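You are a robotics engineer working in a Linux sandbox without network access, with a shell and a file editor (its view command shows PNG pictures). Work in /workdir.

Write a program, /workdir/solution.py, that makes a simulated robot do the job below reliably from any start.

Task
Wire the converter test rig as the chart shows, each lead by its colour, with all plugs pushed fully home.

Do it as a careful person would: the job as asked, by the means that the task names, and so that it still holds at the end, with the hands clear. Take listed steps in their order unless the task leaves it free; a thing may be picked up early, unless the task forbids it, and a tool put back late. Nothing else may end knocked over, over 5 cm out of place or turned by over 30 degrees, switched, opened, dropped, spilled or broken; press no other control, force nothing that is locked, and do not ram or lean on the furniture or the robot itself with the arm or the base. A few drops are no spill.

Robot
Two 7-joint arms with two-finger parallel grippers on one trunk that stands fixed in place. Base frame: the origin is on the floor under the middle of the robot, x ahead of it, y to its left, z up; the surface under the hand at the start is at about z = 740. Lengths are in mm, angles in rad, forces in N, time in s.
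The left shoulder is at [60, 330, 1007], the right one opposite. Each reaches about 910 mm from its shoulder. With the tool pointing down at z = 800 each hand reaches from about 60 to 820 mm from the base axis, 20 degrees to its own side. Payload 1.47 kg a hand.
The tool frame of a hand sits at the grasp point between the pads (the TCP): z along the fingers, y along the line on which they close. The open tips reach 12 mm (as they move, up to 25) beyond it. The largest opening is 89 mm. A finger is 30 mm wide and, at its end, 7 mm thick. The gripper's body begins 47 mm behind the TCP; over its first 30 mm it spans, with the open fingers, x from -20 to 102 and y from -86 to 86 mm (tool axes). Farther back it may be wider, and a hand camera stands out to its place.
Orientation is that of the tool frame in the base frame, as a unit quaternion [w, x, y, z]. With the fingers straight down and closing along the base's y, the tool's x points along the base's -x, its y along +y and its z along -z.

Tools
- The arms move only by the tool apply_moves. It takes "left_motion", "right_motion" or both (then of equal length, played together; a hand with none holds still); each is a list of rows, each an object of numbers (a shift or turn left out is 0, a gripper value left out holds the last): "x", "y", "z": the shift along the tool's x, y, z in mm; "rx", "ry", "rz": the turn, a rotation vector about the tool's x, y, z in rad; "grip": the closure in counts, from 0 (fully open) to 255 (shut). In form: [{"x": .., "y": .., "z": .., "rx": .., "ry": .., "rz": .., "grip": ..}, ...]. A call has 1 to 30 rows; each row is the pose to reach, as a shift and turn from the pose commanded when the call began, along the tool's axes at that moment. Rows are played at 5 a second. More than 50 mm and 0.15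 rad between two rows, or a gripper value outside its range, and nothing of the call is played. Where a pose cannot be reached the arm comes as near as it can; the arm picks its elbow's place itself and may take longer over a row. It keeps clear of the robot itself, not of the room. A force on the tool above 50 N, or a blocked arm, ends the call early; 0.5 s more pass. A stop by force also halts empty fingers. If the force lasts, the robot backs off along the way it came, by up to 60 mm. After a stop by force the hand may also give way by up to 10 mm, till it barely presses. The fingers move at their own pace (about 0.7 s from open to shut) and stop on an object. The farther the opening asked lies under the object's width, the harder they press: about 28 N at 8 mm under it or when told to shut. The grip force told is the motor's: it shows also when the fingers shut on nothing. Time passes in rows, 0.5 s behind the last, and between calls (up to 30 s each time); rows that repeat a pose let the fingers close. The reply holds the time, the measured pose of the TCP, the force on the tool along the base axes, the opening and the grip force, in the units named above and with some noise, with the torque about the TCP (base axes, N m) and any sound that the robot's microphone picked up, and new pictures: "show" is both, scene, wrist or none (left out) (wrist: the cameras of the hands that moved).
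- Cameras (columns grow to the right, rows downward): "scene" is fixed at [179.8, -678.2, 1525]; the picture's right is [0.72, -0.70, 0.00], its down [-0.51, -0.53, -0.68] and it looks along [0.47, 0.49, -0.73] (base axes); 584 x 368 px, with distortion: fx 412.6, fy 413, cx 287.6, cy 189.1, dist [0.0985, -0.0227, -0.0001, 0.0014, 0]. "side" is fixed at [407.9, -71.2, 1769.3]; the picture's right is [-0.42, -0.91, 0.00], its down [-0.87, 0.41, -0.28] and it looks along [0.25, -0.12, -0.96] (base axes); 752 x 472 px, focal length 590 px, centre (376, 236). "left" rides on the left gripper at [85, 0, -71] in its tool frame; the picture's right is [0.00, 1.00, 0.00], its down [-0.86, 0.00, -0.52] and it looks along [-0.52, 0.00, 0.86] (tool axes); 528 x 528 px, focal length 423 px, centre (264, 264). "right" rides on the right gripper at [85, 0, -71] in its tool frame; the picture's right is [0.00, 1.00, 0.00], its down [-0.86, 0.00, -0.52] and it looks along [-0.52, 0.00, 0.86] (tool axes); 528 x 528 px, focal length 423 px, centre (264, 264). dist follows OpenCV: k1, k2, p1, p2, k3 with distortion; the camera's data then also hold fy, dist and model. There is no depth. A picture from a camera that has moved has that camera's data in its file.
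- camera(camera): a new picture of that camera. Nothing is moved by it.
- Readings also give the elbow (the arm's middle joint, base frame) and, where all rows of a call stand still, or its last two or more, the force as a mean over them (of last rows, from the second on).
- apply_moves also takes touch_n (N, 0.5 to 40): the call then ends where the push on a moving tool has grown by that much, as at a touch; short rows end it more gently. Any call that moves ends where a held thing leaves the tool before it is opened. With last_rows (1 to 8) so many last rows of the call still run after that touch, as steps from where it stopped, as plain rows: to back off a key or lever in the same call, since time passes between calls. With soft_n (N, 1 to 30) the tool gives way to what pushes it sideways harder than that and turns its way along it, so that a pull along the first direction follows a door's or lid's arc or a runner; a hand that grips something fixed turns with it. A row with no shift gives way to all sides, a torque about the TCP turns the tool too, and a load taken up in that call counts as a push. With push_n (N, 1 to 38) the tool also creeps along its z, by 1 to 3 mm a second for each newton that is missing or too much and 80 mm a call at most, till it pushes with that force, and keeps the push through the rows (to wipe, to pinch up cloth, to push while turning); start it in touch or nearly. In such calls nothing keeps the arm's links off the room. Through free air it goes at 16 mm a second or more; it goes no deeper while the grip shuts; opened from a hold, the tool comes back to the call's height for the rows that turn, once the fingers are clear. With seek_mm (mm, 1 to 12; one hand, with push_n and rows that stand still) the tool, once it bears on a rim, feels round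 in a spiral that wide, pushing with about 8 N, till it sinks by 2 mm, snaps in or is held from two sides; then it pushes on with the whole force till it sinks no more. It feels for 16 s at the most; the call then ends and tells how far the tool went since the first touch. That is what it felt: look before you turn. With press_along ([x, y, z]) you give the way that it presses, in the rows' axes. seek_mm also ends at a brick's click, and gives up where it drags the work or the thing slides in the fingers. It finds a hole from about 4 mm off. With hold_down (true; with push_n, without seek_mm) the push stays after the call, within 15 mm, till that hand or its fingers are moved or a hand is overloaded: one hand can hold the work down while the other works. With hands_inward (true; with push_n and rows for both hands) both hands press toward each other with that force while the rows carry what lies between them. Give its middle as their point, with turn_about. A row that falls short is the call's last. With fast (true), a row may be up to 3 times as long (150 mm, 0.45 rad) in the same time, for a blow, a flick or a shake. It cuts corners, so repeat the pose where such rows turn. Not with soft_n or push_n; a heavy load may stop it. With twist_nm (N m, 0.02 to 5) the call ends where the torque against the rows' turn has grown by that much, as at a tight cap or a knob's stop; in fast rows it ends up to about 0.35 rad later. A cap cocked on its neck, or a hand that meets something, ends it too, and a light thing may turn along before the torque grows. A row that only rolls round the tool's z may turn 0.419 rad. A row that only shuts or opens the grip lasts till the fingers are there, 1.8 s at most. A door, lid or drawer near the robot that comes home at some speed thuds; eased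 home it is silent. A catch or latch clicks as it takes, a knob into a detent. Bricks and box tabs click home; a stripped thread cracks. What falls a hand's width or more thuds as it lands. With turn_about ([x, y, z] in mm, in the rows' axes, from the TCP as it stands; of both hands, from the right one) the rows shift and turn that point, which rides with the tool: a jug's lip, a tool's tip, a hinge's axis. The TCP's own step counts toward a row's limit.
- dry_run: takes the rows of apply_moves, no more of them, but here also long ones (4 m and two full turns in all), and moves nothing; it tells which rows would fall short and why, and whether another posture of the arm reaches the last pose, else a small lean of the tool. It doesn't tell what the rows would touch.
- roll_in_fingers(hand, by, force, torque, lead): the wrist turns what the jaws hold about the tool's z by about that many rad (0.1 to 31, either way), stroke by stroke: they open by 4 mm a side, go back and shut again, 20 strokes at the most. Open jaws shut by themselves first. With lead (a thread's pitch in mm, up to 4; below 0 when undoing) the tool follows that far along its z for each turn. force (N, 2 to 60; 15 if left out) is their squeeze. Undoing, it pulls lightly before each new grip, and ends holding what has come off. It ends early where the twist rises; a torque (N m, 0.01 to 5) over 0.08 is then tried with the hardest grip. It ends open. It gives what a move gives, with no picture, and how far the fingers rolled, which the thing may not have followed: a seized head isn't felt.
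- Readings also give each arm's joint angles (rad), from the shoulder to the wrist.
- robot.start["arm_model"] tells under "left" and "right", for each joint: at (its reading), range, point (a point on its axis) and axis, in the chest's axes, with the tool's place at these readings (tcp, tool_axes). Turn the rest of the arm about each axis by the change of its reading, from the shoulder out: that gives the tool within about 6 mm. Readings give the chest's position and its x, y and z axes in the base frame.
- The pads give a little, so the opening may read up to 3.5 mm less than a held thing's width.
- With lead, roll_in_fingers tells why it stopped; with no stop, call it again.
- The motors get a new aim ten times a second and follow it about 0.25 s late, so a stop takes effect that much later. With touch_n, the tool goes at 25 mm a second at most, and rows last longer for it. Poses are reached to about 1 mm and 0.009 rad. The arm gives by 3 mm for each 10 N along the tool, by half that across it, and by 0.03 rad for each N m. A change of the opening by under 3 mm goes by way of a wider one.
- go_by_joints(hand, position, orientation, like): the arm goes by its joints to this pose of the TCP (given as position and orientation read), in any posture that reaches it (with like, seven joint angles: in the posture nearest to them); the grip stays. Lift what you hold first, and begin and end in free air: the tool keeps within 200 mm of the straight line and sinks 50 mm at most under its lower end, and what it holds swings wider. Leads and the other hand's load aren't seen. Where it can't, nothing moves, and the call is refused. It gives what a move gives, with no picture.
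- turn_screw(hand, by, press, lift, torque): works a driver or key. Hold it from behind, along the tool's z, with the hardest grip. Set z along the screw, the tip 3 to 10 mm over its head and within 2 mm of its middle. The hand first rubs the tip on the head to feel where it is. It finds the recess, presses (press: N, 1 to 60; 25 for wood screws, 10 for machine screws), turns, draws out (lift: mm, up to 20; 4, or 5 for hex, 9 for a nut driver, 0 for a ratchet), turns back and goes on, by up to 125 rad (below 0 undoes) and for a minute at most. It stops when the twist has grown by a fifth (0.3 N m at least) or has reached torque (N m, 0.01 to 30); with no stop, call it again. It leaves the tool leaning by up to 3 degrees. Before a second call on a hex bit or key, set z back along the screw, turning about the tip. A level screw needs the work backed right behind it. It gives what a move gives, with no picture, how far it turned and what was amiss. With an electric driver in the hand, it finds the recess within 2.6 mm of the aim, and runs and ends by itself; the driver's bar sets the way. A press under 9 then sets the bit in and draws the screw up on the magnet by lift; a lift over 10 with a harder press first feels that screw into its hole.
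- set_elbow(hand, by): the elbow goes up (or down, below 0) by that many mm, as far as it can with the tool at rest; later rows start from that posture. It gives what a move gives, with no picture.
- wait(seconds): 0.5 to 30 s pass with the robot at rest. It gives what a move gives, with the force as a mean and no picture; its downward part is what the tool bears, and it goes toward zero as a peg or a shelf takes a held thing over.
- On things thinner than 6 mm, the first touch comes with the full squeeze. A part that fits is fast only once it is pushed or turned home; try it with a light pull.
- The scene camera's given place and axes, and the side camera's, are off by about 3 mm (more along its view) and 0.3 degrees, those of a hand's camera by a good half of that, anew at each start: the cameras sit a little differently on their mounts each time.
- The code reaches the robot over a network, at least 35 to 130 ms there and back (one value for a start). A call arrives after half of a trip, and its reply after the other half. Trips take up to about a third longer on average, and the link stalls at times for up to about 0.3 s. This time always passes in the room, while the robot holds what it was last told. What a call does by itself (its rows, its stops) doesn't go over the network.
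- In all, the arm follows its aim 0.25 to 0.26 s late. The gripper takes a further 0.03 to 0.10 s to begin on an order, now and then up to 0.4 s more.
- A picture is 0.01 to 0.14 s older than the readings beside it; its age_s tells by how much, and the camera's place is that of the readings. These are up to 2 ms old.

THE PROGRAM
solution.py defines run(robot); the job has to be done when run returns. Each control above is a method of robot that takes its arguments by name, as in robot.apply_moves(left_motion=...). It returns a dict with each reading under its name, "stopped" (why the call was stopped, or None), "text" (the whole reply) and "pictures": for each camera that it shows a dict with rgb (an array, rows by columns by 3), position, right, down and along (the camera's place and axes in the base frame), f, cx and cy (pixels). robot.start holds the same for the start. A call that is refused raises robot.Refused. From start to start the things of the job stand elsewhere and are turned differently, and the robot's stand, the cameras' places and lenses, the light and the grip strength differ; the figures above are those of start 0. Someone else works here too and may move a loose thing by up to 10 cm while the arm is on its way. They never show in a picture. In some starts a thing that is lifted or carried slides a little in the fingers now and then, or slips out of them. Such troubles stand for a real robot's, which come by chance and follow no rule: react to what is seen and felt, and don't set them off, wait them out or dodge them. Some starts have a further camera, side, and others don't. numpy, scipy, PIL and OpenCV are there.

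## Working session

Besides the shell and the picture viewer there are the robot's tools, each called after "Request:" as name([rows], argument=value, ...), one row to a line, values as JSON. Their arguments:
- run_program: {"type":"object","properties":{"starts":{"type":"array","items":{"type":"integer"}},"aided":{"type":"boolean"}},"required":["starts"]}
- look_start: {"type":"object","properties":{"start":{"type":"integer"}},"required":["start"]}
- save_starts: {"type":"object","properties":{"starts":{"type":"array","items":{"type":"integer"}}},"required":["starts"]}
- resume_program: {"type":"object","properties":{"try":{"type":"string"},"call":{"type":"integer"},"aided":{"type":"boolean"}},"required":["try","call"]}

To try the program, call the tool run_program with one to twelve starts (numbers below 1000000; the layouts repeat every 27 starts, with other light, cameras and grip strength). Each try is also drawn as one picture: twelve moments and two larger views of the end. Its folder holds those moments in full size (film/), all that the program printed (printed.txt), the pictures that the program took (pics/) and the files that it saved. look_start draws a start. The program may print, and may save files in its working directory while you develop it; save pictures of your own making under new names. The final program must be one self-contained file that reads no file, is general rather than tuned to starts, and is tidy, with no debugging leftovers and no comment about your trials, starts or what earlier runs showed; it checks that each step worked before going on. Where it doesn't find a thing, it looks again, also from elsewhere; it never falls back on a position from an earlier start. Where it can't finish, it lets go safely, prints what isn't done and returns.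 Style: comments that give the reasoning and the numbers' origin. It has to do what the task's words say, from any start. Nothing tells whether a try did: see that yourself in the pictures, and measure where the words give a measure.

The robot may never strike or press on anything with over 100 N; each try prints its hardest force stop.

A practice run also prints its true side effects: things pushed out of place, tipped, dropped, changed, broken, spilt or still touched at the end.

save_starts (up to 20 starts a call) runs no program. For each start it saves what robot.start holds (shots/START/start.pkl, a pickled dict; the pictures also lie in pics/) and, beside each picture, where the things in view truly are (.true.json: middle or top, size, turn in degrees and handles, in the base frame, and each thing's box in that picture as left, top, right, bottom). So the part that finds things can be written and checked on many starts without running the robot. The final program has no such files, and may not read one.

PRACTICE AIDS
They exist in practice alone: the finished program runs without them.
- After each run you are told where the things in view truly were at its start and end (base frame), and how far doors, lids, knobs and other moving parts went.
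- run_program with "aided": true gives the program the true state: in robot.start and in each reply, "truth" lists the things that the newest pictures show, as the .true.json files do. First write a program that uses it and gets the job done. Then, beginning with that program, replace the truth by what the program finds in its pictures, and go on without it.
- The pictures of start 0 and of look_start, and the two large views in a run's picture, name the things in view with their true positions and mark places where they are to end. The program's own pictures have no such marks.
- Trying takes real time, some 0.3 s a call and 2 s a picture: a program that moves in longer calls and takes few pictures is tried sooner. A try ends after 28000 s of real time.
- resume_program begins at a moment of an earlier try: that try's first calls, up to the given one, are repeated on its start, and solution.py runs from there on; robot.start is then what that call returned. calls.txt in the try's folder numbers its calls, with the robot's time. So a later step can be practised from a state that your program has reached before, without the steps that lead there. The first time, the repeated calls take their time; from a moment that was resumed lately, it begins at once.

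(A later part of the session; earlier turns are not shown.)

```bash
cd /workdir && cat src/b_vision.py
```

```text
# ---------------------------------------------------------------------------
# Seeing
# ---------------------------------------------------------------------------
class View:
    """One picture and its camera.  For a hand camera, opening is that of the
    fingers, and mount the correction of its place (3 mm, 3 rad; camera axes)."""

    def __init__(self, picture, camera, opening=None, mount=None):
        self.camera, self.opening = camera, opening
        self.rgb = np.asarray(picture["rgb"], np.float32)
        self.log = np.log(self.rgb + 20)  # equal steps in it are equal contrasts, in light or in shade
        self.focal = np.array([picture["f"], picture.get("fy", picture["f"])], float)
        self.centre = np.array([picture["cx"], picture["cy"]], float) - 0.5  # pixel middles
        self.dist = picture.get("dist")
        self.told_place = np.array(picture["position"], float)
        self.told_axes = np.array([picture["right"], picture["down"], picture["along"]], float)
        self.remount(np.zeros(6) if mount is None else mount)
        self.white = np.full(3, 135.0, np.float32)
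        self.maps = {}

    def remount(self, mount):
        self.place = self.told_place + self.told_axes.T @ mount[:3]
        self.axes = turn(mount[3:]) @ self.told_axes

    def tool_pose(self):
        """Pose of the hand that carries this camera."""
        axes = self.told_axes.T @ CAMERA_AXES
        return self.told_place - axes @ CAMERA_PLACE, axes

    def project(self, points):
        local = (np.asarray(points, float) - self.place) @ self.axes.T
        depth = local[..., 2:]
        xy = local[..., :2] / np.maximum(depth, 1.0)
        if self.dist is not None:
            k1, k2, p1, p2, k3 = self.dist
            x, y = np.clip(xy[..., 0], -1.2, 1.2), np.clip(xy[..., 1], -1.2, 1.2)
            r = x * x + y * y
            xy = np.stack([x * k + 2 * p1 * x * y + p2 * (r + 2 * x * x),
                           y * k + p1 * (r + 2 * y * y) + 2 * p2 * x * y], -1)
        return np.where(depth > 1.0, xy * self.focal + self.centre, -1e4)

    def ray(self, pixel):
        """Direction of a pixel; for the hand cameras, which do not distort."""
        return unit(np.append((np.asarray(pixel) - self.centre) / self.focal, 1.0) @ self.axes)

    def sample(self, image, points, outside=0.0):
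        return sample_pixels(image, self.project(points), outside)

    def balance(self, rig, fallback):
        """Take white from the board; returns it for pictures that show no board."""
        x, y = np.meshgrid(np.arange(-195, 150, 8.0), np.arange(-385, 390, 8.0))
        points = rig.to_base(np.stack([x, y, np.zeros_like(x)], -1).reshape(-1, 3))
        points = points[(rig.distance(points, skip=("table", "board")) > 15) & ~rig.hides(self.place, points)]
        points = points[self.sample(self.clear(), points) > 0.9]
        self.white = fallback
        if len(points) > 80:
            colours = self.sample(self.rgb, points)
            level = colours.sum(1)
            self.white = np.median(colours[level >= np.percentile(level, 35)], axis=0)
        self.maps = {"clear": self.clear()}
        return self.white

    def readable(self, colour, rig):
        """Like clear, but also 0 on the part of the rig that has this colour itself."""
        if colour not in CAMOUFLAGE:
            return self.clear()
        if (colour, "readable") not in self.maps:
            mask = self.clear().copy()
            pixels = self.project(rig.to_base(box_corners(*CAMOUFLAGE[colour])))
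            if pixels.min() > -1e4:
                cv2.fillConvexPoly(mask, cv2.convexHull(np.round(pixels).astype(np.int32)), 0.0)
            self.maps[colour, "readable"] = np.maximum(mask, self.clear() * (self.likeness(colour) < 0.5))
        return self.maps[colour, "readable"]

    def clear(self):
        """1 where the room shows, 0 where this hand's own fingers do."""
        if "clear" not in self.maps:
            mask = np.ones(self.rgb.shape[:2], np.float32)
            if self.opening is not None:
                place, axes = self.tool_pose()
                for box in finger_boxes(self.opening):
                    pixels = self.project(place + box_corners(*box) @ axes.T)
                    cv2.fillConvexPoly(mask, cv2.convexHull(np.round(pixels).astype(np.int32)), 0.0)
                mask = cv2.erode(mask, np.ones((7, 7), np.uint8))
            self.maps["clear"] = mask
        return self.maps["clear"]

    def likeness(self, colour):
        """How much each pixel looks like that plastic or like a brass pin, 0 to 1."""
        if colour not in self.maps:
            rgb = cv2.GaussianBlur(self.rgb, (0, 0), 0.6) / self.white
            level = np.maximum(rgb.max(2), 0.12)
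            hue = rgb / level[..., None]
            if colour == "black":
                # Black plastic has 0.3 to 0.45 of the board's brightness.  The opening takes
                # out the highlight along the body, which is some 10 px wide from close by.
                dull = cv2.morphologyEx(level, cv2.MORPH_OPEN, cv2.getStructuringElement(cv2.MORPH_ELLIPSE, (11, 11)))
                value = ramp(dull, 0.68, 0.42) * ramp(np.ptp(rgb, axis=2) / np.maximum(level, 0.3), 0.42, 0.25)
            elif colour == "brass":
                # The rig's wooden plinth has much the same hue, but is only half as bright.
                value = ramp(hue[..., 0] - hue[..., 2], 0.1, 0.45) * ramp(hue[..., 1], 0.45, 0.65) * ramp(level, 0.4, 0.75)
            else:
                # Mixed with grey, a hue moves along a line; far from the line it is another one.
                line = np.array(HUES[colour], np.float32) - 1
                share = (hue - 1) @ line / (line @ line)
                aside = np.linalg.norm(hue - 1 - share[..., None] * line, axis=2)
                value = ramp(share, 0.3, 0.8) * ramp(aside, 0.26, 0.14)
            self.maps[colour] = value.astype(np.float32)
        return self.maps[colour]


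def sample_pixels(image, pixels, outside=0.0):
    """Bilinear samples of an image at an array of (column, row) of any shape."""
    flat = np.clip(pixels, -1e4, 1e4).astype(np.float32).reshape(-1, 2)
    count, width = len(flat), 4096  # remap takes no side over 32767
    grid = np.zeros((count // width + 1, min(width, count + 1), 2), np.float32)
    grid.reshape(-1, 2)[:count] = flat
    values = cv2.remap(image, grid, None, cv2.INTER_LINEAR, borderValue=(outside,) * 3)
    return values.reshape((-1,) + image.shape[2:])[:count].reshape(pixels.shape[:-1] + image.shape[2:])


def pixel_grid(columns, rows, step):
    """Pairs on a grid that reaches so far to either side of zero."""
    return np.stack(np.meshgrid(np.arange(-columns, columns + step / 2, step),
                                np.arange(-rows, rows + step / 2, step)), -1).reshape(-1, 2)


def finger_boxes(opening):
    """Pads, their backing and the links of both fingers, as boxes in the tool frame."""
    half = opening / 2
    end = PAD_END - 13.0 * (opening / 89.0) ** 3  # the linkage draws the tips back as it opens
    boxes = [((-PAD_HALF, half, end - 39), (PAD_HALF, half + 7, end)),
             ((-9, half + 7, end - 39), (9, half + 13, end - 9)),
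             ((-14, half + 1, -47), (14, half + 16, end - 39)),
             ((-8, half + 14, -47), (8, half + 30, end - 50)),
             ((-8, half + 28, -66), (8, 58 + 0.3 * opening, end - 60))]
    return boxes + [((a[0], -b[1], a[2]), (b[0], -a[1], b[2])) for a, b in boxes]


def find_rig_roughly(views):
    """Best match of the row of coloured modules in the pictures, as (score, Rig)."""
    cell, reach = 4.0, 232.0
    x, y = np.meshgrid(np.arange(200, 1150, cell), np.arange(-900, 600, cell), indexing="ij")
    plane = np.stack([x, y, np.full_like(x, BOARD_HEIGHT + 50)], -1)  # about the modules' tops
    local = np.stack(np.meshgrid(*[np.arange(-reach, reach + 1, cell)] * 2, indexing="ij"), -1)
    # Warmth (log of red over blue) and brightness against the board's; a colour
    # cast only adds a constant to these, which the correlation ignores.
    looks = {"plinth": (0.3, -0.3), "supply": (0.15, 0.45), "ammeter": (1.35, 0.2),
             "converter": (-0.2, 0.25), "load": (0.0, 0.2), "resistor": (0.1, -0.25)}
    best = (0.0, None)
    for view in views:
        seen = view.sample(view.clear(), plane) > 0.9
        log = np.log(view.sample(cv2.GaussianBlur(view.rgb, (0, 0), 1.0), plane) + 8)
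        picture = np.dstack([log[..., 0] - log[..., 2], log[..., 1]])
        if not seen.any():
            continue
        picture[~seen] = np.median(picture[seen], axis=0)

        def match(yaw):
            u = local @ turn(UP * np.radians(yaw))[:2, :2] + (36, 0)
            inside = ((np.abs(u[..., 0] - 36) < 100) & (np.abs(u[..., 1]) < 210)).astype(np.float32)
            template = np.zeros(u.shape, np.float32)
            for name, look in looks.items():
                low, high = SOLIDS[name]
                template[((u > low[:2]) & (u < high[:2])).all(-1)] = look
            template[(np.abs(u - (58, 53)) < (21, 30)).all(-1)] = looks["supply"]  # the dial
            score = 0.0
            for k, weight in enumerate((0.7, 0.3)):
                t = (template[..., k] - template[..., k][inside > 0].mean()) * inside
                mean = cv2.filter2D(picture[..., k], -1, inside / inside.sum())
                spread = cv2.filter2D(picture[..., k] ** 2, -1, inside / inside.sum()) - mean ** 2
                score += weight * cv2.filter2D(picture[..., k], -1, t) / np.sqrt(
                    (np.maximum(spread, 0) + 0.01) * inside.sum() * (t * t).sum())
            i = np.unravel_index(score.argmax(), score.shape)
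            middle = np.array([x[i], y[i], BOARD_HEIGHT])
            return float(score[i]), Rig(middle - 36 * heading(yaw), yaw)

        # The rig faces the robot, give or take a generous angle.
        rough = max((match(yaw) for yaw in range(-48, 49, 12)), key=lambda m: m[0])
        found = max((match(rough[1].yaw + d) for d in range(-6, 7, 2)), key=lambda m: m[0])
        best = max(best, found, key=lambda m: m[0])
    return best


def ring_map(view, rig, name, reach):
    """Likeness to a socket's ring round its expected place, on a 0.5 mm grid."""
    span = np.arange(-reach - 12, reach + 12.1, 0.5)
    grid = np.stack([*np.meshgrid(span, span, indexing="ij"), np.zeros((len(span),) * 2)], -1)
    points = rig.to_base(grid + SOCKETS[name])
    green = np.log(view.sample(view.rgb, points)[..., 1] + 10)  # red and black are both dark in green
    r = np.hypot(*np.meshgrid(*[np.arange(-12, 12.1, 0.5)] * 2))
    dark = (r < 2.3) | ((r > RING_INNER) & (r < RING_OUTER))
    score = cv2.matchTemplate(green, cv2.GaussianBlur(1 - dark.astype(np.float32), (0, 0), 1.0), cv2.TM_CCOEFF_NORMED)
    return score * (view.sample(view.clear(), points[24:-24, 24:-24]) > 0.9)


def align_rings(view, rig, reach=30):
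    """Shift and turn a rough rig until its rings match the picture: (rings matched, Rig)."""
    maps = {name: cv2.dilate(ring_map(view, rig, name, reach + 25), np.ones((5, 5))) for name in SOCKETS}
    size, best = 4 * reach + 1, (-1.0, 0, rig)
    for yaw in np.arange(-7, 7.1, 0.5):
        layers = []
        for name, place in SOCKETS.items():
            i, j = np.round(50 + 2 * (turn(UP * np.radians(yaw)) @ place - place)[:2]).astype(int)
            layers.append(maps[name][i:i + size, j:j + size])
        total = np.sum(np.maximum(np.array(layers) - 0.3, 0), axis=0)
        i, j = np.unravel_index(total.argmax(), total.shape)
        if total[i, j] > best[0]:
            best = (total[i, j], sum(layer[i, j] > 0.55 for layer in layers),
                    Rig(rig.to_base([i / 2 - reach, j / 2 - reach, 0]), rig.yaw + yaw))
    return best[1:]


def find_ring(view, rig, name, reach=4):
    """Middle of a socket's ring on its panel, or None.  Each spoke measures the
    ring's radius on its own, so a cable or finger across it does no harm."""
    score = ring_map(view, rig, name, reach)
    if score.max() < 0.2:
        return None
    i, j = np.unravel_index(score.argmax(), score.shape)
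    middle = rig.to_base(np.add(SOCKETS[name], (i / 2 - reach, j / 2 - reach, 0)))
    spokes = heading(np.arange(0, 360, 7.5))
    offsets, band = np.arange(-1.5, 1.51, 0.05), (RING_INNER + RING_OUTER) / 2
    green = np.log(view.rgb[..., 1] + 10)

    def along(radius):
        return view.sample(green, middle + spokes[:, None] * (radius + offsets)[:, None])

    # A spoke's ring lies where the inner edge falls and the outer edge rises together.
    fall = along(RING_INNER - 0.5) - along(RING_INNER + 0.5)
    rise = along(RING_OUTER + 0.5) - along(RING_OUTER - 0.5)
    contrast = np.sqrt(np.maximum(fall, 0) * np.maximum(rise, 0))
    weight = np.maximum(contrast - 0.7 * contrast.max(1, keepdims=True), 0) + 1e-9
    found = (weight * offsets).sum(1) / weight.sum(1)
    usable = (contrast.max(1) > 0.2) & (view.sample(view.clear(), middle + band * spokes) > 0.9)
    good, shift = usable, np.zeros(2)
    for limit in (0.8, 0.4, 0.3):
        if good.sum() < 24:  # half of the ring
            return None
        shift = np.linalg.lstsq(spokes[good, :2], found[good], rcond=None)[0]
        good = usable & (np.abs(spokes[:, :2] @ shift - found) < limit)
    return middle + np.append(shift, 0) if good.sum() >= 24 else None


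def read_chart(view, rig):
    """The two sockets that the chart gives to each colour, or None.  Each socket is
    drawn as a 13 mm dot of its lead's colour; lines and letters are much thinner."""
    scale = view.focal[0] / np.linalg.norm(rig.to_base(CHART_ORIGIN) - view.place)
    blobs = [cv2.GaussianBlur(view.likeness(c), (0, 0), 3 * scale) - cv2.GaussianBlur(view.likeness(c), (0, 0), 10 * scale)
             for c in COLOURS]
    plan = np.array([x * heading(0, CHART_SLOPE) + (0, y, 0) for x, y, _ in SOCKETS.values()])
    shifts = np.pad(pixel_grid(120, 120, 3), ((0, 0), (0, 1)))  # the card need not stand just so
    trials = np.concatenate([rig.to_base(plan @ turn(UP * np.radians(yaw)) + shifts[:, None] + CHART_ORIGIN)
                             for yaw in range(-12, 13, 4)])
    dots = trials[view.sample(np.max(blobs, axis=0), trials).sum(1).argmax()]
    strengths = np.array([view.sample(blob, dots) for blob in blobs])
    wiring = {colour: [name for name, column in zip(SOCKETS, strengths.T) if column.argmax() == k and column[k] > 0.25]
              for k, colour in enumerate(COLOURS)}
    return wiring if all(len(names) == 2 for names in wiring.values()) else None


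# Probes of a plug as (map, wanted, [(along, aside), ...]): coloured body and
# tail with nothing of that colour beside them, a brass pin that ends, a cable.
PROBES = (
    ("colour", 1, [(s, t) for s in (-15.5, -10, -4, 2, 8.5) for t in (-4, 0, 4)]),
    ("colour", 0, [(s, 8.5) for s in (-15, -9, -3, 3, 9)]),
    ("colour", 0, [(s, -8.5) for s in (-15, -9, -3, 3, 9)]),
    ("colour", 0, [(s, t) for s in (14.5, 18, 22) for t in (-4.5, 4.5)]),
    ("brass", 1, [(s, 0) for s in (15, 17.5, 20, 22.5, 25)]),
    ("either", 0, [(s, 0) for s in (30.5, 32, 34, 36)]),
    ("colour", 1, [(s, 0) for s in (-20, -23, -26, -29, -32)]),
    ("colour", 0, [(s, t) for s in (-22, -26) for t in (-5.5, 5.5)]),
)
PROBE_WEIGHTS = np.array([3.0, 1.0, 1.0, 1.0, 1.0, 0.7, 0.7, 0.7])
PROBE_POINTS = np.array([p for _, _, group in PROBES for p in group], float)
PROBE_ENDS = np.cumsum([0] + [len(group) for _, _, group in PROBES])


def plug_scores(views, colour, rig, middles, axes):
    """How well each of many poses fits the pictures, 0 to 1: a weighted geometric
    mean of the probe groups, so that one that fails outright spoils the fit."""
    total = np.zeros(len(middles))
    for view in views:
        aside = unit(np.cross(axes, middles - view.place))
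        pixels = view.project(middles[:, None] + PROBE_POINTS[:, :1] * axes[:, None]
                              + PROBE_POINTS[:, 1:] * aside[:, None])
        values = {"colour": sample_pixels(view.likeness(colour), pixels),
                  "brass": sample_pixels(view.likeness("brass"), pixels)}
        values["either"] = np.maximum(values["colour"], values["brass"])
        clear = sample_pixels(view.readable(colour, rig), pixels)
        for k, (kind, wanted, _) in enumerate(PROBES):
            part = slice(PROBE_ENDS[k], PROBE_ENDS[k + 1])
            # Close beside a plug its shadow is as dark as black plastic.
            agree = values[kind][:, part] if wanted else 1 - values[kind][:, part] * (0.5 if colour == "black" else 1.0)
            agree = agree * clear[:, part] + 0.4 * (1 - clear[:, part])  # unseen counts as doubtful
            total += PROBE_WEIGHTS[k] * np.log(0.1 + 0.9 * agree.mean(1))
    return np.exp(total / (PROBE_WEIGHTS.sum() * len(views)))


def thick_spots(view, material, rig, least):
    """Middles of the patches of a material with a radius over `least` px, as (pixel, radius)."""
    mask = ((view.likeness(material) > 0.5) & (view.readable(material, rig) > 0.5)).astype(np.uint8)
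    depth = cv2.distanceTransform(mask, cv2.DIST_L2, 5)
    ridge = (depth > least) & (depth >= 0.8 * cv2.dilate(depth, np.ones((25, 25), np.uint8)))
    count, labels, _, middles = cv2.connectedComponentsWithStats(ridge.astype(np.uint8))
    return [(middles[k], depth[labels == k].max()) for k in range(1, count)]


def climb(views, colour, rig, plug, flat):
    """Local search for the best pose near a guess.  flat keeps it lying on the board or table."""
    random = np.random.default_rng(0)
    if flat:
        plug = laid_flat(plug, views, rig)
    for spread in (3.0, 2.0, 1.2, 0.7, 0.4):
        free = np.array([1, 1, not flat])
        middles = plug.middle + random.normal(0, spread, (400, 3)) * free
        axes = unit(plug.axis + random.normal(0, spread * 0.05, (400, 3)) * free)
        middles[0], axes[0] = plug.middle, plug.axis
        scores = plug_scores(views, colour, rig, middles, axes)
        best = np.argsort(scores)[-8:]
        plug = Plug(middles[best].mean(0), axes[best].mean(0), scores.max())
    return plug


def laid_flat(plug, views, rig):
    """The pose flat on the board or table that looks most like a given one."""
    eye = np.mean([view.place for view in views], axis=0)
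    level = rig.floor(plug.middle) + BODY_RADIUS
    middle, ahead = (eye + (p - eye) * (level - eye[2]) / (p[2] - eye[2]) for p in (plug.middle, plug.at(10)))
    return Plug(middle, ahead - middle, plug.score)


def find_plugs(views, colour, rig):
    """Loose plugs of a colour, best first.  One picture finds only those that lie
    flat on the board; two or more find them at any height and slope."""
    flat = len(views) == 1
    heights = np.array([BODY_RADIUS] if flat else np.r_[-2:30:4, 30:110:5], float)
    directions = np.concatenate([heading(np.arange(0, 360, 15.0), rise)
                                 for rise in ((0,) if flat else (-80, -60, -40, -20, 0, 20, 45))])
    # The search starts from whatever is as thick as a body or as a pin.
    seeds = ((colour, 3.0, BODY_RADIUS, (SHOULDER + BODY_END) / 2), ("brass", 1.5, PIN_RADIUS, (SHOULDER + PIN_TIP) / 2))
    guesses = []
    for view, (material, least, thickness, along) in itertools.product(views, seeds):
        for pixel, radius in thick_spots(view, material, rig, least):
            ray = view.ray(pixel)
            if ray[2] > -0.2:
                continue
            ranges = (rig.origin[2] + heights - view.place[2]) / ray[2]
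            points = view.place + ranges[:, None] * ray
            size = radius * ranges * (ray @ view.axes[2]) / view.focal[0] / thickness
            keep = (size > 0.6) & (size < 1.8) & (rig.distance(points) > 1) & ~rig.hides(view.place, points)
            keep &= box_distance(rig.to_rig(points), *SOLIDS["board"]) < 130
            for other in views:
                keep &= other.sample(other.likeness(material), points) > 0.3
            axes = np.tile(directions, (keep.sum(), 1))
            middles = np.repeat(points[keep], len(directions), 0) - along * axes
            likely = view.sample(view.likeness(colour), middles) > 0.3
            if likely.any():
                axes, middles = axes[likely], middles[likely]
                scores = plug_scores(views, colour, rig, middles, axes)
                guesses += [Plug(middles[k], axes[k], scores[k]) for k in np.argsort(scores)[-2:]]
    guesses = sorted((g for g in guesses if g.score > 0.35), key=lambda g: -g.score)[:16]
    lying = [climb(views, colour, rig, g, True) for g in guesses]
    raised = [] if flat else [climb(views, colour, rig, g, False) for g in guesses]
    for plug in raised:
        plug.score -= 0.03  # the score hardly tells depth; where both fit, the plug lies flat
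    return distinct([p for p in lying + raised if p.score > 0.75], views[0])


def distinct(plugs, view):
    """The best of each group of plugs that overlap in a picture."""
    kept = []
    for plug in sorted(plugs, key=lambda p: -p.score):
        sights = unit(plug.spine()[3:7] - view.place)[:, None]
        if all(np.linalg.norm(np.cross(p.spine() - view.place, sights), axis=2).min() > BODY_RADIUS for p in kept):
            kept.append(plug)
    return kept


def outline(view, plug):
    """Points on a plug's silhouette as (along, aside, across, is pin): aside is
    square to the line of sight, across is square to that and to the axis."""
    points = []
    for side in (-1, 1):
        points += [(s, side * BODY_RADIUS, 0, 0) for s in np.linspace(BODY_END + 2, SHOULDER - 2, 9)]
        points += [(s, side * np.interp(s, (TAIL_END, BODY_END), TAIL_RADII[::-1]), 0, 0) for s in (-23, -25)]
        points += [(s, side * PIN_RADIUS, 0, 1) for s in (17, 19, 21, 23, 25)]
        facing = np.sign(plug.axis @ (plug.middle - view.place))
        for aside in (3.2, 3.8, 4.4, 5.0):
            points.append((SHOULDER, side * aside, -facing * np.sqrt(BODY_RADIUS ** 2 - aside ** 2), 0))
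        for aside in (4.8, 5.3):
            points.append((BODY_END, side * aside, facing * np.sqrt(BODY_RADIUS ** 2 - aside ** 2), 0))
    return np.array(points, float)


def outline_pixels(view, plug, points):
    sight = unit(plug.middle - view.place)
    aside = unit(np.cross(plug.axis, sight))
    across = np.cross(aside, plug.axis)  # leads away from the camera
    return view.project(plug.middle + points[:, :3] @ np.array([plug.axis, aside, across]))


def refine_plug(views, colour, rig, plug):
    """Fit the silhouette to the edges in two or more pictures, to a fraction of a mm."""
    for reach in (2.0, 1.2, 0.7):
        edges = []
        for view in views:
            points = outline(view, plug)
            pixels = outline_pixels(view, plug, points)
            rim = points[:, 2] != 0
            # Outward is sideways along the flanks and along the axis at the rims.
            nudge = np.where(rim[:, None], np.outer(np.sign(points[:, 0]), (1, 0, 0, 0)),
                             np.outer(np.sign(points[:, 1]), (0, 1, 0, 0)))
            normals = unit(outline_pixels(view, plug, points + nudge) - pixels)
            scale = view.focal[0] / ((plug.middle - view.place) @ view.axes[2])
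            offsets = np.linspace(-reach, reach, 21) * scale
            lines = pixels[:, None] + offsets[:, None] * normals[:, None]
            step = normals[:, None] * max(1.0, 0.4 * scale)
            # An edge is a sharp change with the right material on its inner side.
            inside = np.where(points[:, 3:] > 0, *(sample_pixels(view.likeness(m), lines - 1.5 * step) for m in ("brass", colour)))
            change = sample_pixels(view.log, lines - step) - sample_pixels(view.log, lines + step)
            drop = np.linalg.norm(change, axis=2) * inside
            weight = np.maximum(drop - 0.6 * drop.max(1, keepdims=True), 0) + 1e-9
            good = (drop.max(1) > 0.2) & (sample_pixels(view.clear(), pixels) > 0.9)
            found = pixels + normals * ((weight * offsets).sum(1) / weight.sum(1))[:, None]
            edges.append((view, points[good], found[good], normals[good]))
        start = plug

        def posed(x):
            return Plug(start.middle + x[:3], start.axis + x[3:6] / 20, start.score)

        def misfit(x):
            # x[6] lets the whole outline swell, which blur and shadow make it do.
            errors = [((outline_pixels(view, posed(x), points) - found) * normals).sum(1) + x[6]
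                      for view, points, found, normals in edges]
            return np.concatenate(errors + [0.15 * x])

        plug = posed(least_squares(misfit, np.zeros(7), loss="soft_l1", f_scale=0.5).x)
    # The fit is good to 2 degrees of slope and 1.5 mm of depth; within that, the plug rests.
    slope = abs(plug.axis[2])
    gap = plug.middle[2] - rig.floor(plug.middle) - BODY_RADIUS - slope * np.where(plug.axis[2] < 0, SHOULDER, -BODY_END)
    if gap < 1.2 and slope < 0.07:
        return laid_flat(plug, views, rig)
    sight = unit(plug.middle - np.mean([view.place for view in views], axis=0))
    return Plug(plug.middle - sight * gap / sight[2], plug.axis, plug.score) if gap < 1.2 else plug
```

```bash
cd /workdir && cat src/b2_held.py src/c_hand.py
```

```text
def landmarks(view, plug):
    """Parts of a plug's outline as seen from behind, each as (pixels, normals): the
    shoulder's rim, the back with its tail, the end of the pin, the body's flanks."""
    sight = unit(plug.middle - view.place)
    aside = unit(np.cross(plug.axis, sight))
    nearer = np.cross(plug.axis, aside)

    def arc(along, radius, angles, first=nearer):
        cos, sin, _ = heading(np.ravel(angles)).T[..., None]
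        return plug.at(along) + radius * (cos * first + sin * aside), cos * aside - sin * first

    def flanks(alongs, radii):
        points = plug.middle + np.outer(alongs, plug.axis)
        sides = [points + side * np.outer(np.broadcast_to(radii, len(alongs)), aside) for side in (-1, 1)]
        return np.vstack(sides), np.vstack([np.gradient(side, axis=0) for side in sides])

    both, tail = np.array([[-1], [1]]), (-26, -24.5, -23)
    parts = ([arc(SHOULDER, BODY_RADIUS, np.arange(-60, 61, 7.5))],
             [arc(BODY_END, BODY_RADIUS, np.arange(-45, 46, 15.0)), arc(BODY_END, BODY_RADIUS, both * (115, 125, 135)),
              arc(TAIL_END, TAIL_RADII[1], both * (90, 105, 120, 130)),
              flanks(tail, np.interp(tail, (TAIL_END, BODY_END), TAIL_RADII[::-1]))],
             [arc(PIN_BALL, PIN_RADIUS, np.arange(-75, 76, 15.0), np.cross(sight, aside)),
              flanks((24, 25, 26), PIN_RADIUS)],
             [flanks(np.linspace(BODY_END + 2, SHOULDER - 2, 8), BODY_RADIUS)])
    found = []
    for part in parts:
        points, tangents = (np.vstack(column) for column in zip(*part))
        pixels = view.project(points)
        found.append((pixels, unit(view.project(points + 0.1 * unit(tangents)) - pixels)[:, ::-1] * (1, -1)))
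    return found


def edge_fit(view, pixels, normals, shifts):
    """How well a curve lies on edges at each of some shifts, 0 to 1.  Edges serve
    where colour does not: between the pads, and yellow on the yellow ammeter."""
    if "slopes" not in view.maps:
        image = cv2.GaussianBlur(view.log, (0, 0), 0.7)
        view.maps["slopes"] = [cv2.Sobel(image, cv2.CV_32F, *order) / 8 for order in ((1, 0), (0, 1))]
    across, down = (sample_pixels(slope, pixels + shifts[:, None]) for slope in view.maps["slopes"])
    normal = np.linalg.norm(across * normals[:, :1] + down * normals[:, 1:], axis=2)
    tangent = np.linalg.norm(across * normals[:, 1:] - down * normals[:, :1], axis=2)
    strength = np.maximum(normal - tangent, 0)
    return (strength / (strength + 0.08)).mean(1)


def fit_held(views, held, doubt):
    """Where a plug last known as `held`, give or take doubt mm, lies in the fingers:
    (plug, pixels of rim, back and tip), or None.  Print behind the pin can pass for
    the pin, so over the rig it takes several pictures: only the plug stays put in them."""
    view = views[0]
    place, axes = view.tool_pose()
    grid, expected = pixel_grid(5, 24, 0.25), np.zeros(2)
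    marks, fits = [], []
    for k, (pixels, normals) in enumerate(landmarks(view, held.moved(place, axes))[:3]):
        shifts = grid + expected
        fit = np.min([edge_fit(v, pixels, normals, shifts) for v in views], axis=0)
        if k == 2:  # the pin shows only beyond the rim, and by 30 px at the most
            beyond = (pixels.mean(0) + shifts - marks[0])[:, 1]
            fit *= (beyond > 3) & (beyond < 30)
        best = np.argmax(fit - 0.005 * np.linalg.norm((shifts - expected) * (2, 1), axis=1))
        marks.append(pixels.mean(0) + shifts[best])
        fits.append(fit[best])
        if k == 0:
            expected = shifts[best]
    if min(fits[:2]) < 0.35:
        return None
    weights = np.array([3.0, 1.0, 3.0 * (fits[2] > 0.35)])[:, None]  # the back is good to 1 px, the others to a third

    def posed(x):
        return Plug(held.middle + x[:3], held.axis + x[3:] / 15)

    def misfit(x):
        now = [pixels.mean(0) for pixels, _ in landmarks(view, posed(x).moved(place, axes))[:3]]
        return np.append(weights * np.subtract(now, marks), x / doubt)

    return posed(least_squares(misfit, np.zeros(6), loss="soft_l1").x), np.array(marks)


def standing_height(view, rig, name, colour):
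    """How far a plug's shoulder stands above a socket's panel: EMPTY if the hole
    shows, None if neither the hole nor a plug of that colour does."""
    if ring_map(view, rig, name, 2).max() > 0.75:  # with a plug in it, a ring matches by 0.66 at the most
        return EMPTY
    shifts, best = pixel_grid(2, 1, 0.5), (0.0, 0.0)  # the camera's pose is good to a pixel or two
    for height in np.arange(-2, PIN_LENGTH, 0.5):
        plug = standing_plug(rig.socket(name), height)
        rim, back, _, flanks = (edge_fit(view, *part, shifts) for part in landmarks(view, plug))
        best = max(best, ((0.3 * rim + 0.45 * back + 0.25 * flanks).max(), height))
    fit, height = best
    body = standing_plug(rig.socket(name), height).spine()[2:7]
    # A standing plug fits by 0.65, yellow on the yellow ammeter by 0.5, the panel's print by 0.35.
    return height if fit > 0.45 and view.sample(view.likeness(colour), body).mean() > 0.6 else None

# ---------------------------------------------------------------------------
# Moving
# ---------------------------------------------------------------------------
class Arm:
    """The arm's kinematics.  Left to itself the robot lets the elbow roll down when
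    the hand lies level, until the forearm rests on the table.  So postures are
    worked out here and long moves are made by the joints."""

    # Balls round forearm and wrist as (back along the forearm, along the wrist's
    # hinge, radius).  The wrist hangs in a bracket on one side of its hinge.
    BALLS = np.array([(0, 25, 45), (0, 0, 45), (0, -50, 42), (60, -50, 38), (120, -25, 40),
                      (180, 0, 45), (260, 0, 55)], float)

    def __init__(self, start, side):
        model = start["arm_model"][side]
        chest, origin = np.array(start["chest axes"], float).T, np.array(start["chest position"], float)
        self.at = np.array(model["at"])
        self.low, self.high = np.array(model["range"], float).T
        self.low[3] = 0.55  # the elbow is straight at 0.4, where the arm can no longer give
        self.points = np.array(model["point"]) @ chest.T + origin
        self.lines = unit(np.array(model["axis"]) @ chest.T)
        self.skews = np.cross(np.eye(3), self.lines[:, None])
        self.tcp = chest @ model["tcp"] + origin
        self.tool = Rotation.from_matrix(chest @ np.array(model["tool_axes"]).T).as_matrix()
        self.shoulder = self.points[0]
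        self.sign = np.sign(self.lines[0, 2])  # the left arm counts its lengthwise joints the other way

    def forward(self, angles):
        """For rows of joint angles: the TCP, the tool's axes and the balls' middles."""
        change = (np.atleast_2d(angles) - self.at)[..., None, None]
        turns = np.eye(3) + np.sin(change) * self.skews + (1 - np.cos(change)) * (self.skews @ self.skews)
        axes, shift = np.eye(3), np.zeros(3)
        for k, point in enumerate(self.points):
            if k == 5:
                wrist, forearm, hinge = axes @ point + shift, self.sign * axes @ self.lines[4], axes @ self.lines[5]
            shift = shift + (axes @ (point - turns[:, k] @ point)[..., None])[..., 0]
            axes = axes @ turns[:, k]
        balls = wrist[:, None] - self.BALLS[:, :1] * forearm[:, None] + self.BALLS[:, 1:2] * hinge[:, None]
        return axes @ self.tcp + shift, axes @ self.tool, balls

    def settle(self, angles, misfit, rounds):
        """Damped Gauss-Newton on misfit(angles, tcp, tool, balls), shy of the joints' ends."""
        for _ in range(rounds):
            trial = angles + np.vstack([np.zeros(7), 1e-5 * np.eye(7)])
            over = np.maximum(trial - self.high + 0.2, 0) + np.maximum(self.low + 0.2 - trial, 0)
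            errors = np.hstack(misfit(trial, *self.forward(trial)) + [8 * over])
            jacobian = (errors[1:] - errors[0]) / 1e-5
            step = np.linalg.solve(jacobian @ jacobian.T + 0.5 * np.eye(7), -jacobian @ errors[0])
            angles = angles + step * min(1.0, 0.4 / max(np.abs(step).max(), 1e-9))
            if np.abs(step).max() < 2e-3:
                break
        return angles, errors[0] @ errors[0]

    def postures(self, place, axes):
        """The elbow-up postures for a pose, one for each flip of the wrist, as (strain, angles)."""
        def misfit(angles, tcp, tool, balls):
            low = np.maximum(BOARD_HEIGHT + 25 + self.BALLS[:, 2] - balls[..., 2], 0)
            return [(tcp - place) / 4, 30 * np.cross(tool, axes, axis=-2).sum(-1),
                    angles[:, [2, 4]] * (1.0, 0.25), low / 40]

        # Begin with the arm upright, facing the wrist, and the last three angles exact.
        facing = np.radians(bearing(place - 250 * axes[:, 2] - self.shoulder))
        angles = np.array([self.sign * facing, 0.5, 0, 2.0, 0, 0, 0])
        rest = self.forward(angles)[1][0].T @ axes
        first, last = np.arctan2(rest[1, 2], rest[0, 2]), np.arctan2(rest[2, 1], -rest[2, 0])
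        found = []
        for flip in (0, 1):
            angles[5] = (2 * flip - 1) * np.arccos(np.clip(rest[2, 2], -1, 1))
            angles[[4, 6]] = np.radians(wrap(self.sign * np.degrees([first, last]) + 180 * flip))
            posture, strain = self.settle(angles, misfit, 40)
            tcp, tool, _ = self.forward(posture)
            if (np.linalg.norm(tcp[0] - place) < 1 and np.linalg.norm(turn_between(tool[0], axes)) < 0.01
                    and (posture > self.low + 0.08).all() and (posture < self.high - 0.08).all() and strain < 3):
                found.append((strain, posture))
        return sorted(found, key=lambda f: f[0])

    def solve(self, place, axes, like=None):
        """The easiest posture for a pose, or the one nearest to `like`; None if out of reach."""
        found = self.postures(place, axes)
        if like is not None:
            found.sort(key=lambda f: f[0] + np.linalg.norm(f[1] - like))
        return found[0][1] if found else None

    def bend(self, angles, about, point):
        """The least change of a posture that brings the tool point `about` to a point."""
        return self.settle(angles, lambda trial, tcp, tool, _: [(tcp + tool @ about - point) / 20, trial - angles], 8)[0]

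    def stages(self, first, last, about, slack):
        """Postures from first to last, enough of them to keep the tool point `about`
        within slack of a straight line when the joints turn evenly in between."""
        tcp, tool, _ = self.forward([first, last])
        a, b = tcp + tool @ about
        for count in range(1, 6):
            shares = np.arange(1, count) / count
            postures = [first] + [self.bend(first + t * (last - first), about, a + t * (b - a)) for t in shares] + [last]
            tcp, tool, _ = self.forward(in_between(postures))
            points = tcp + tool @ about - a
            along = np.clip(points @ unit(b - a), 0, np.linalg.norm(b - a))
            if np.linalg.norm(points - along[:, None] * unit(b - a), axis=1).max() < slack:
                break
        return postures[1:]


def in_between(postures):
    """Postures no more than 0.06 rad apart along a chain of them."""
    return np.vstack([np.linspace(a, b, int(np.abs(b - a).max() / 0.06) + 2) for a, b in zip(postures, postures[1:])])


class Hand:
    """One hand, moved in base coordinates.

    Rows count from the commanded pose, which is not reported, and each call ends
    about 0.5 mm off it at random.  So the commanded pose is carried along here
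    and only drawn gently towards the readings."""

    def __init__(self, job, side):
        self.job, self.robot, self.side = job, job.robot, side
        self.arm = Arm(job.robot.start, side)
        self.place, self.axes = self.measured()
        self.held, self.marks = None, None  # the plug in the tool frame, and its outline in the picture
        self.sounds = []

    def reading(self, name):
        return self.job.readings[f"{self.side}_{name}"]

    def measured(self):
        w, x, y, z = self.reading("orientation")
        return np.array(self.reading("position"), float), Rotation.from_quat([x, y, z, w]).as_matrix()

    def angles(self):
        return np.array(self.reading("joint angles"), float)

    def grips(self):
        """Whether the fingers stand at a plug's width, or that and a cable's."""
        return 2 * BODY_RADIUS - 3.5 < self.reading("width") < 2 * BODY_RADIUS + 5

    def note(self, reply, place, axes):
        """Take in the reply to a move; True if the hand arrived."""
        self.job.readings = reply
        self.sounds += str(reply.get("heard")).replace(",", " ").split()
        self.place, self.axes = self.measured()
        shift, twist = self.place - place, turn_between(axes, self.axes)
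        arrived = not reply["stopped"] and np.linalg.norm(shift) < 5 and np.linalg.norm(twist) < 0.04
        if arrived:
            self.place, self.axes = place + 0.3 * shift, axes @ turn(0.3 * twist)
        return arrived

    def play(self, place, axes, step, opening=None, still=0, **options):
        """One call along a straight line, step mm to a row; True if the hand arrived."""
        shift, twist = self.axes.T @ (place - self.place), turn_between(self.axes, axes)
        count = int(np.clip(np.ceil(max(np.linalg.norm(shift) / step, np.linalg.norm(twist) / 0.1)), 1, 30 - still))
        rows = [dict(zip(("x", "y", "z", "rx", "ry", "rz"), map(float, np.append(shift, twist) * min(k / count, 1))))
                for k in range(1, count + still + 1)]
        if opening is not None:
            for row in rows:
                row["grip"] = int(round(255 * (1 - opening / 89.0)))
        return self.note(self.robot.apply_moves(**{f"{self.side}_motion": rows}, **options), place, axes)

    def stuck(self):
        return Trouble(f"the {self.side} hand did not arrive: {self.job.readings['stopped'] or 'it fell short'}")

    def move(self, place, axes=None, step=30.0, opening=None):
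        """A short straight move through free air."""
        axes = self.axes if axes is None else axes
        for _ in range(2):  # after a push the commanded pose can lie some mm from where it was thought to
            if self.play(place, axes, step, opening):
                return
            if self.job.readings["stopped"]:
                break
        raise self.stuck()

    def feel(self, shift, force, step=1.5):
        """Creep along shift until the push has grown by force; True at a touch."""
        self.play(self.place + shift, self.axes, step, touch_n=force)
        return bool(self.job.readings["stopped"])

    def open_to(self, opening):
        self.play(self.place, self.axes, 1.0, opening, still=1)
        return self.reading("width")

    def glide(self, postures):
        """Go by the joints through some postures."""
        for angles in postures:
            (place,), (axes,), _ = self.arm.forward(angles)
            x, y, z, w = Rotation.from_matrix(axes).as_quat()
            try:
                reply = self.robot.go_by_joints(hand=self.side, position=place.tolist(),
                                                orientation=[float(v) for v in (w, x, y, z)], like=angles.tolist())
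            except self.robot.Refused as refusal:
                raise Trouble(f"the {self.side} arm refused a move: {refusal}") from None
            if not self.note(reply, place, axes):
                raise self.stuck()


def hand_points(opening):
    """Points about 12 mm apart on the outside of the hand: (pads, all the rest)."""
    def skin(low, high):
        sides = [np.linspace(a, b, int(np.ceil((b - a) / 12)) + 1) for a, b in zip(low, high)]
        points = np.array(np.meshgrid(*sides)).reshape(3, -1).T
        return points[box_distance(points, low, high) > -1e-6]

    boxes = finger_boxes(opening)
    pads, rest = boxes[::5], [b for k, b in enumerate(boxes) if k % 5] + list(HAND_BOXES)
    return np.vstack([skin(*b) for b in pads]), np.vstack([skin(*b) for b in rest])


def hand_distance(place, axes, opening, points):
    """Distance from the hand to the nearest of some points in the room."""
    if not len(points):
        return np.inf
    local = (points - place) @ axes
    return min(box_distance(local, *box).min() for box in finger_boxes(opening) + list(HAND_BOXES))


def held_plug(lean, bite, flipped=False):
    """The plug in the tool frame when its pin leans from -x (flipped: +x) towards the
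    fingers' direction by lean and its axis lies `bite` inside the pads' outermost corner.
    The shoulder stands 3.5 mm proud of the pads, so that it meets the panel first."""
    sin, cos, side = np.sin(np.radians(lean)), np.cos(np.radians(lean)), -1 if flipped else 1
    axis, outward = np.array([-side * cos, 0, sin]), np.array([side * sin, 0, cos])
    along = PAD_HALF * cos + PAD_END * sin + 3.5 - SHOULDER
    return Plug(along * axis + (PAD_HALF * abs(sin) + PAD_END * cos - bite) * outward, axis)


def pose_for(held, middle, axis, across):
    """Tool pose that puts a held plug at middle and along axis, with the fingers
    closing as nearly as possible along `across`."""
    def frame(a, b):
        b = unit(b - a * (a @ b))
        return np.column_stack([a, b, np.cross(a, b)])

    axes = frame(axis, across) @ frame(held.axis, np.array([0.0, 1.0, 0.0])).T
    return middle - axes @ held.middle, axes


def upright_pose(held, tip, yaw):
    """Tool pose with the plug upright, its tip at `tip`, the fingers pointing towards yaw."""
    return pose_for(held, tip + PIN_TIP * UP, -UP, heading(yaw - 90))
```

```bash
cd /workdir && cat src/d_cell.py
```

```text
# ---------------------------------------------------------------------------
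# Getting about and looking
# ---------------------------------------------------------------------------
# The pads stand 7 mm off a plug on either side, or 3 mm where it has close neighbours.
OPENING, NARROW_OPENING, WIDE_OPENING = 26.0, 18.0, 89.0
PADS, HULL = hand_points(OPENING)
# The cable of a lead that is plugged in arches up to 200 mm over the rig.
LOOPS = ((-60, -260, 0), (150, 260, 240))


class Cell:
    """The robot and what it knows of the room.  One hand works while the other is parked."""

    def __init__(self, robot):
        self.robot, self.readings = robot, robot.start
        self.hands = {side: Hand(self, side) for side in ("left", "right")}
        self.active, self.rig = None, None
        self.mounts = {side: np.zeros(6) for side in self.hands}
        self.whites = {side: np.full(3, 135.0, np.float32) for side in self.hands}
        self.sightings = []  # (view, sockets in the rig frame, their pixels)
        self.plugged = {}  # socket: colour of the plug in it

    def standing_points(self):
        """Points along the plugs that stand in their sockets."""
        points = [self.rig.socket(name) + h * UP for name in self.plugged for h in range(0, 45, 6)]
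        return np.array(points).reshape(-1, 3)

    def clearance(self, place, axes):
        """Room round the hand; the pads alone may touch the board or a panel."""
        return min(self.rig.distance(place + HULL @ axes.T).min(),
                   hand_distance(place, axes, OPENING, self.standing_points()) - BODY_RADIUS)

    def pad_clearance(self, place, axes):
        return self.rig.distance(place + PADS @ axes.T).min()

    def arm_clearance(self, arm, postures):
        return (self.rig.distance(arm.forward(postures)[2]) - arm.BALLS[:, 2]).min()

    def reach(self, hand, place, axes):
        """A posture for a pose that keeps the arm off the table, or None."""
        for _, posture in hand.arm.postures(place, axes):
            if not self.rig or self.arm_clearance(hand.arm, posture) > 10:
                return posture
        return None

    def room_along(self, hand, postures):
        """The least room that arm, hand and held plug have along a chain of postures."""
        postures = in_between(postures)
        room = [self.arm_clearance(hand.arm, postures) + 5]
        for place, axes in zip(*hand.arm.forward(postures)[:2]):
            room += [self.clearance(place, axes), self.pad_clearance(place, axes)]
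            if hand.held:
                spine = hand.held.moved(place, axes).spine()
                apart = np.linalg.norm(spine[:, None] - self.standing_points(), axis=2).min(initial=np.inf)
                room += [self.rig.distance(spine).min() - BODY_RADIUS, apart - 2 * BODY_RADIUS]
        return min(room)

    def route(self, hand, goals):
        """Postures that lead through the goals, or None if there is no free way: straight
        to the first goal if that leaves room, else over the lowest arch that does."""
        arm, first = hand.arm, hand.angles()
        if not self.rig:
            return goals
        about = hand.held.middle if hand.held else np.zeros(3)
        tcp, tool, _ = arm.forward([first, goals[0]])
        ends = tcp + tool @ about
        at_start = self.room_along(hand, [first, first])
        wanted = min(15.0, at_start - 2, self.room_along(hand, goals + goals[-1:]) - 2)
        room, best = -np.inf, None
        for level in ends[:, 2].min() + np.array([0, 40, 80, 130, 190]):
            corners = [first] + [arm.bend(q, about, np.append(p[:2], level))
                                 for q, p in zip((first, goals[0]), ends) if p[2] < level - 5] + goals[:1]
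            slack = 15 if hand.held else 40  # a held plug has a cable to drag
            postures = [q for a, b in zip(corners, corners[1:]) for q in arm.stages(a, b, about, slack)] + goals[1:]
            room, best = max((room, best), (self.room_along(hand, [first] + postures), postures), key=lambda r: r[0])
            if room >= wanted:
                break
        return best if room > min(3.0, at_start - 1) else None

    def travel(self, hand, place, axes, opening):
        """A long move.  The fingers make it at the narrower of their two openings."""
        if self.active not in (None, hand):
            self.park(self.active)
        posture = self.reach(hand, place, axes)
        postures = None if posture is None else self.route(hand, [posture])
        if postures is None:
            raise Trouble(f"the {hand.side} hand has no free way to {np.round(place)}")
        self.active = hand
        if not hand.held and hand.reading("width") > opening + 3:
            hand.open_to(opening)
        hand.glide(postures)
        if not hand.held and hand.reading("width") < opening - 3:
            hand.open_to(opening)

    def park(self, hand):
        """Ahead of its own shoulder and outward, a hand is out of the other's way and high over the table."""
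        place = hand.arm.shoulder + (340, np.sign(hand.arm.shoulder[1]) * 130, 30)
        self.travel(hand, place, attitude(bearing(place - hand.arm.shoulder), 0), hand.reading("width"))
        self.active = None

    def hands_for(self, point):
        """Both hands, the handier first.  A change of hands is worth 150 mm of reach."""
        return sorted(self.hands.values(),
                      key=lambda hand: np.linalg.norm(point - hand.arm.shoulder) - 150 * (hand is self.active))

    def snap(self, hand):
        picture = self.robot.camera(camera=hand.side)["pictures"][hand.side]
        view = View(picture, hand.side, hand.reading("width"), self.mounts[hand.side])
        if self.rig:
            self.whites[hand.side] = view.balance(self.rig, self.whites[hand.side])
        return view

    def look(self, target, distance, hands=None, aside=0.0, swing=0.0, tilts=(20, 31, 45, 60, 75)):
        """A picture of a point, from the first tilt within reach; at 31 the camera looks
        straight down.  swing turns the hand from the shoulder's line, aside shifts it."""
        for hand, tilt in itertools.product(hands or self.hands_for(target), tilts):
            axes = attitude(bearing(target - hand.arm.shoulder) + swing, tilt)
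            sight = unit(axes @ (CAMERA_AXES[2] - 0.1 * CAMERA_AXES[1]))  # above the middle, clear of the fingers
            place = target - distance * sight - axes @ CAMERA_PLACE + aside * axes[:, 1]
            place[2] = max(place[2], BOARD_HEIGHT + 170)
            among_loops = self.plugged and box_distance(self.rig.to_rig(place), *LOOPS) < 0
            if not among_loops and self.reach(hand, place, axes) is not None:
                self.travel(hand, place, axes, WIDE_OPENING)
                return self.snap(hand)
        raise Trouble(f"no hand can look at {np.round(target)}")

    def locate_rig(self):
        """Find the rig in the fixed cameras, or else by a sweep of the table, then by its rings."""
        for spot in (None, (650, -200), (650, 150), (650, -550), (450, -200)):
            self.rig = None
            with going_on():
                if spot:
                    views = [self.look(np.append(spot, BOARD_HEIGHT), 480)]
                else:
                    views = [View(self.robot.camera(camera=name)["pictures"][name], name)
                             for name in self.robot.start["pictures"] if name not in self.hands]
                score, self.rig = find_rig_roughly(views)
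                if score < 0.45:
                    raise Trouble("the rig does not show from here")
                view = self.look(self.rig.to_base((25, 0, 50)), 340, tilts=(31, 45, 60))
                count, self.rig = align_rings(view, self.rig)
                if count >= 5:
                    self.learn(view)
                    return
        raise Trouble("the rig is nowhere to be seen")

    def learn(self, view):
        """Fit the rig's place and both cameras' mounts to all the rings seen so far."""
        rings = {name: find_ring(view, self.rig, name) for name in SOCKETS}
        rings = {name: middle for name, middle in rings.items() if middle is not None}
        if not rings:
            return
        self.sightings.append((view, [SOCKETS[name] for name in rings], view.project(list(rings.values()))))
        spread = np.tile([1.8] * 3 + [0.003] * 3, 2)  # the stated error of a hand camera's mount

        def misfit(x):
            errors = [x[4:] / spread, [(x[2] - BOARD_HEIGHT) / 10]]
            for seen, sockets, pixels in self.sightings:
                seen.remount(x[4:10] if seen.camera == "left" else x[10:])
                errors.append((seen.project(Rig(x[:3], x[3]).to_base(sockets)) - pixels).ravel() / 0.4)
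            return np.concatenate(errors)

        start = np.r_[self.rig.origin, self.rig.yaw, self.mounts["left"], self.mounts["right"]]
        x = least_squares(misfit, start, loss="soft_l1", x_scale=np.r_[1, 1, 1, 0.3, spread]).x
        self.rig, self.mounts = Rig(x[:3], x[3]), {"left": x[4:10], "right": x[10:]}
        view.remount(self.mounts[view.camera])

    def calibrate(self, hand):
        """Seen from three sides, the rings tell an error of the mount from one of the rig's place."""
        y = 100 if hand.side == "left" else -50
        for distance, swing, tilts in ((200, 20, (70,)), (250, -60, (31, 45, 60)), (250, 60, (20, 31, 45, 60))):
            with going_on():
                self.learn(self.look(self.rig.to_base((0, y, 50)), distance, [hand], swing=swing, tilts=tilts))
```

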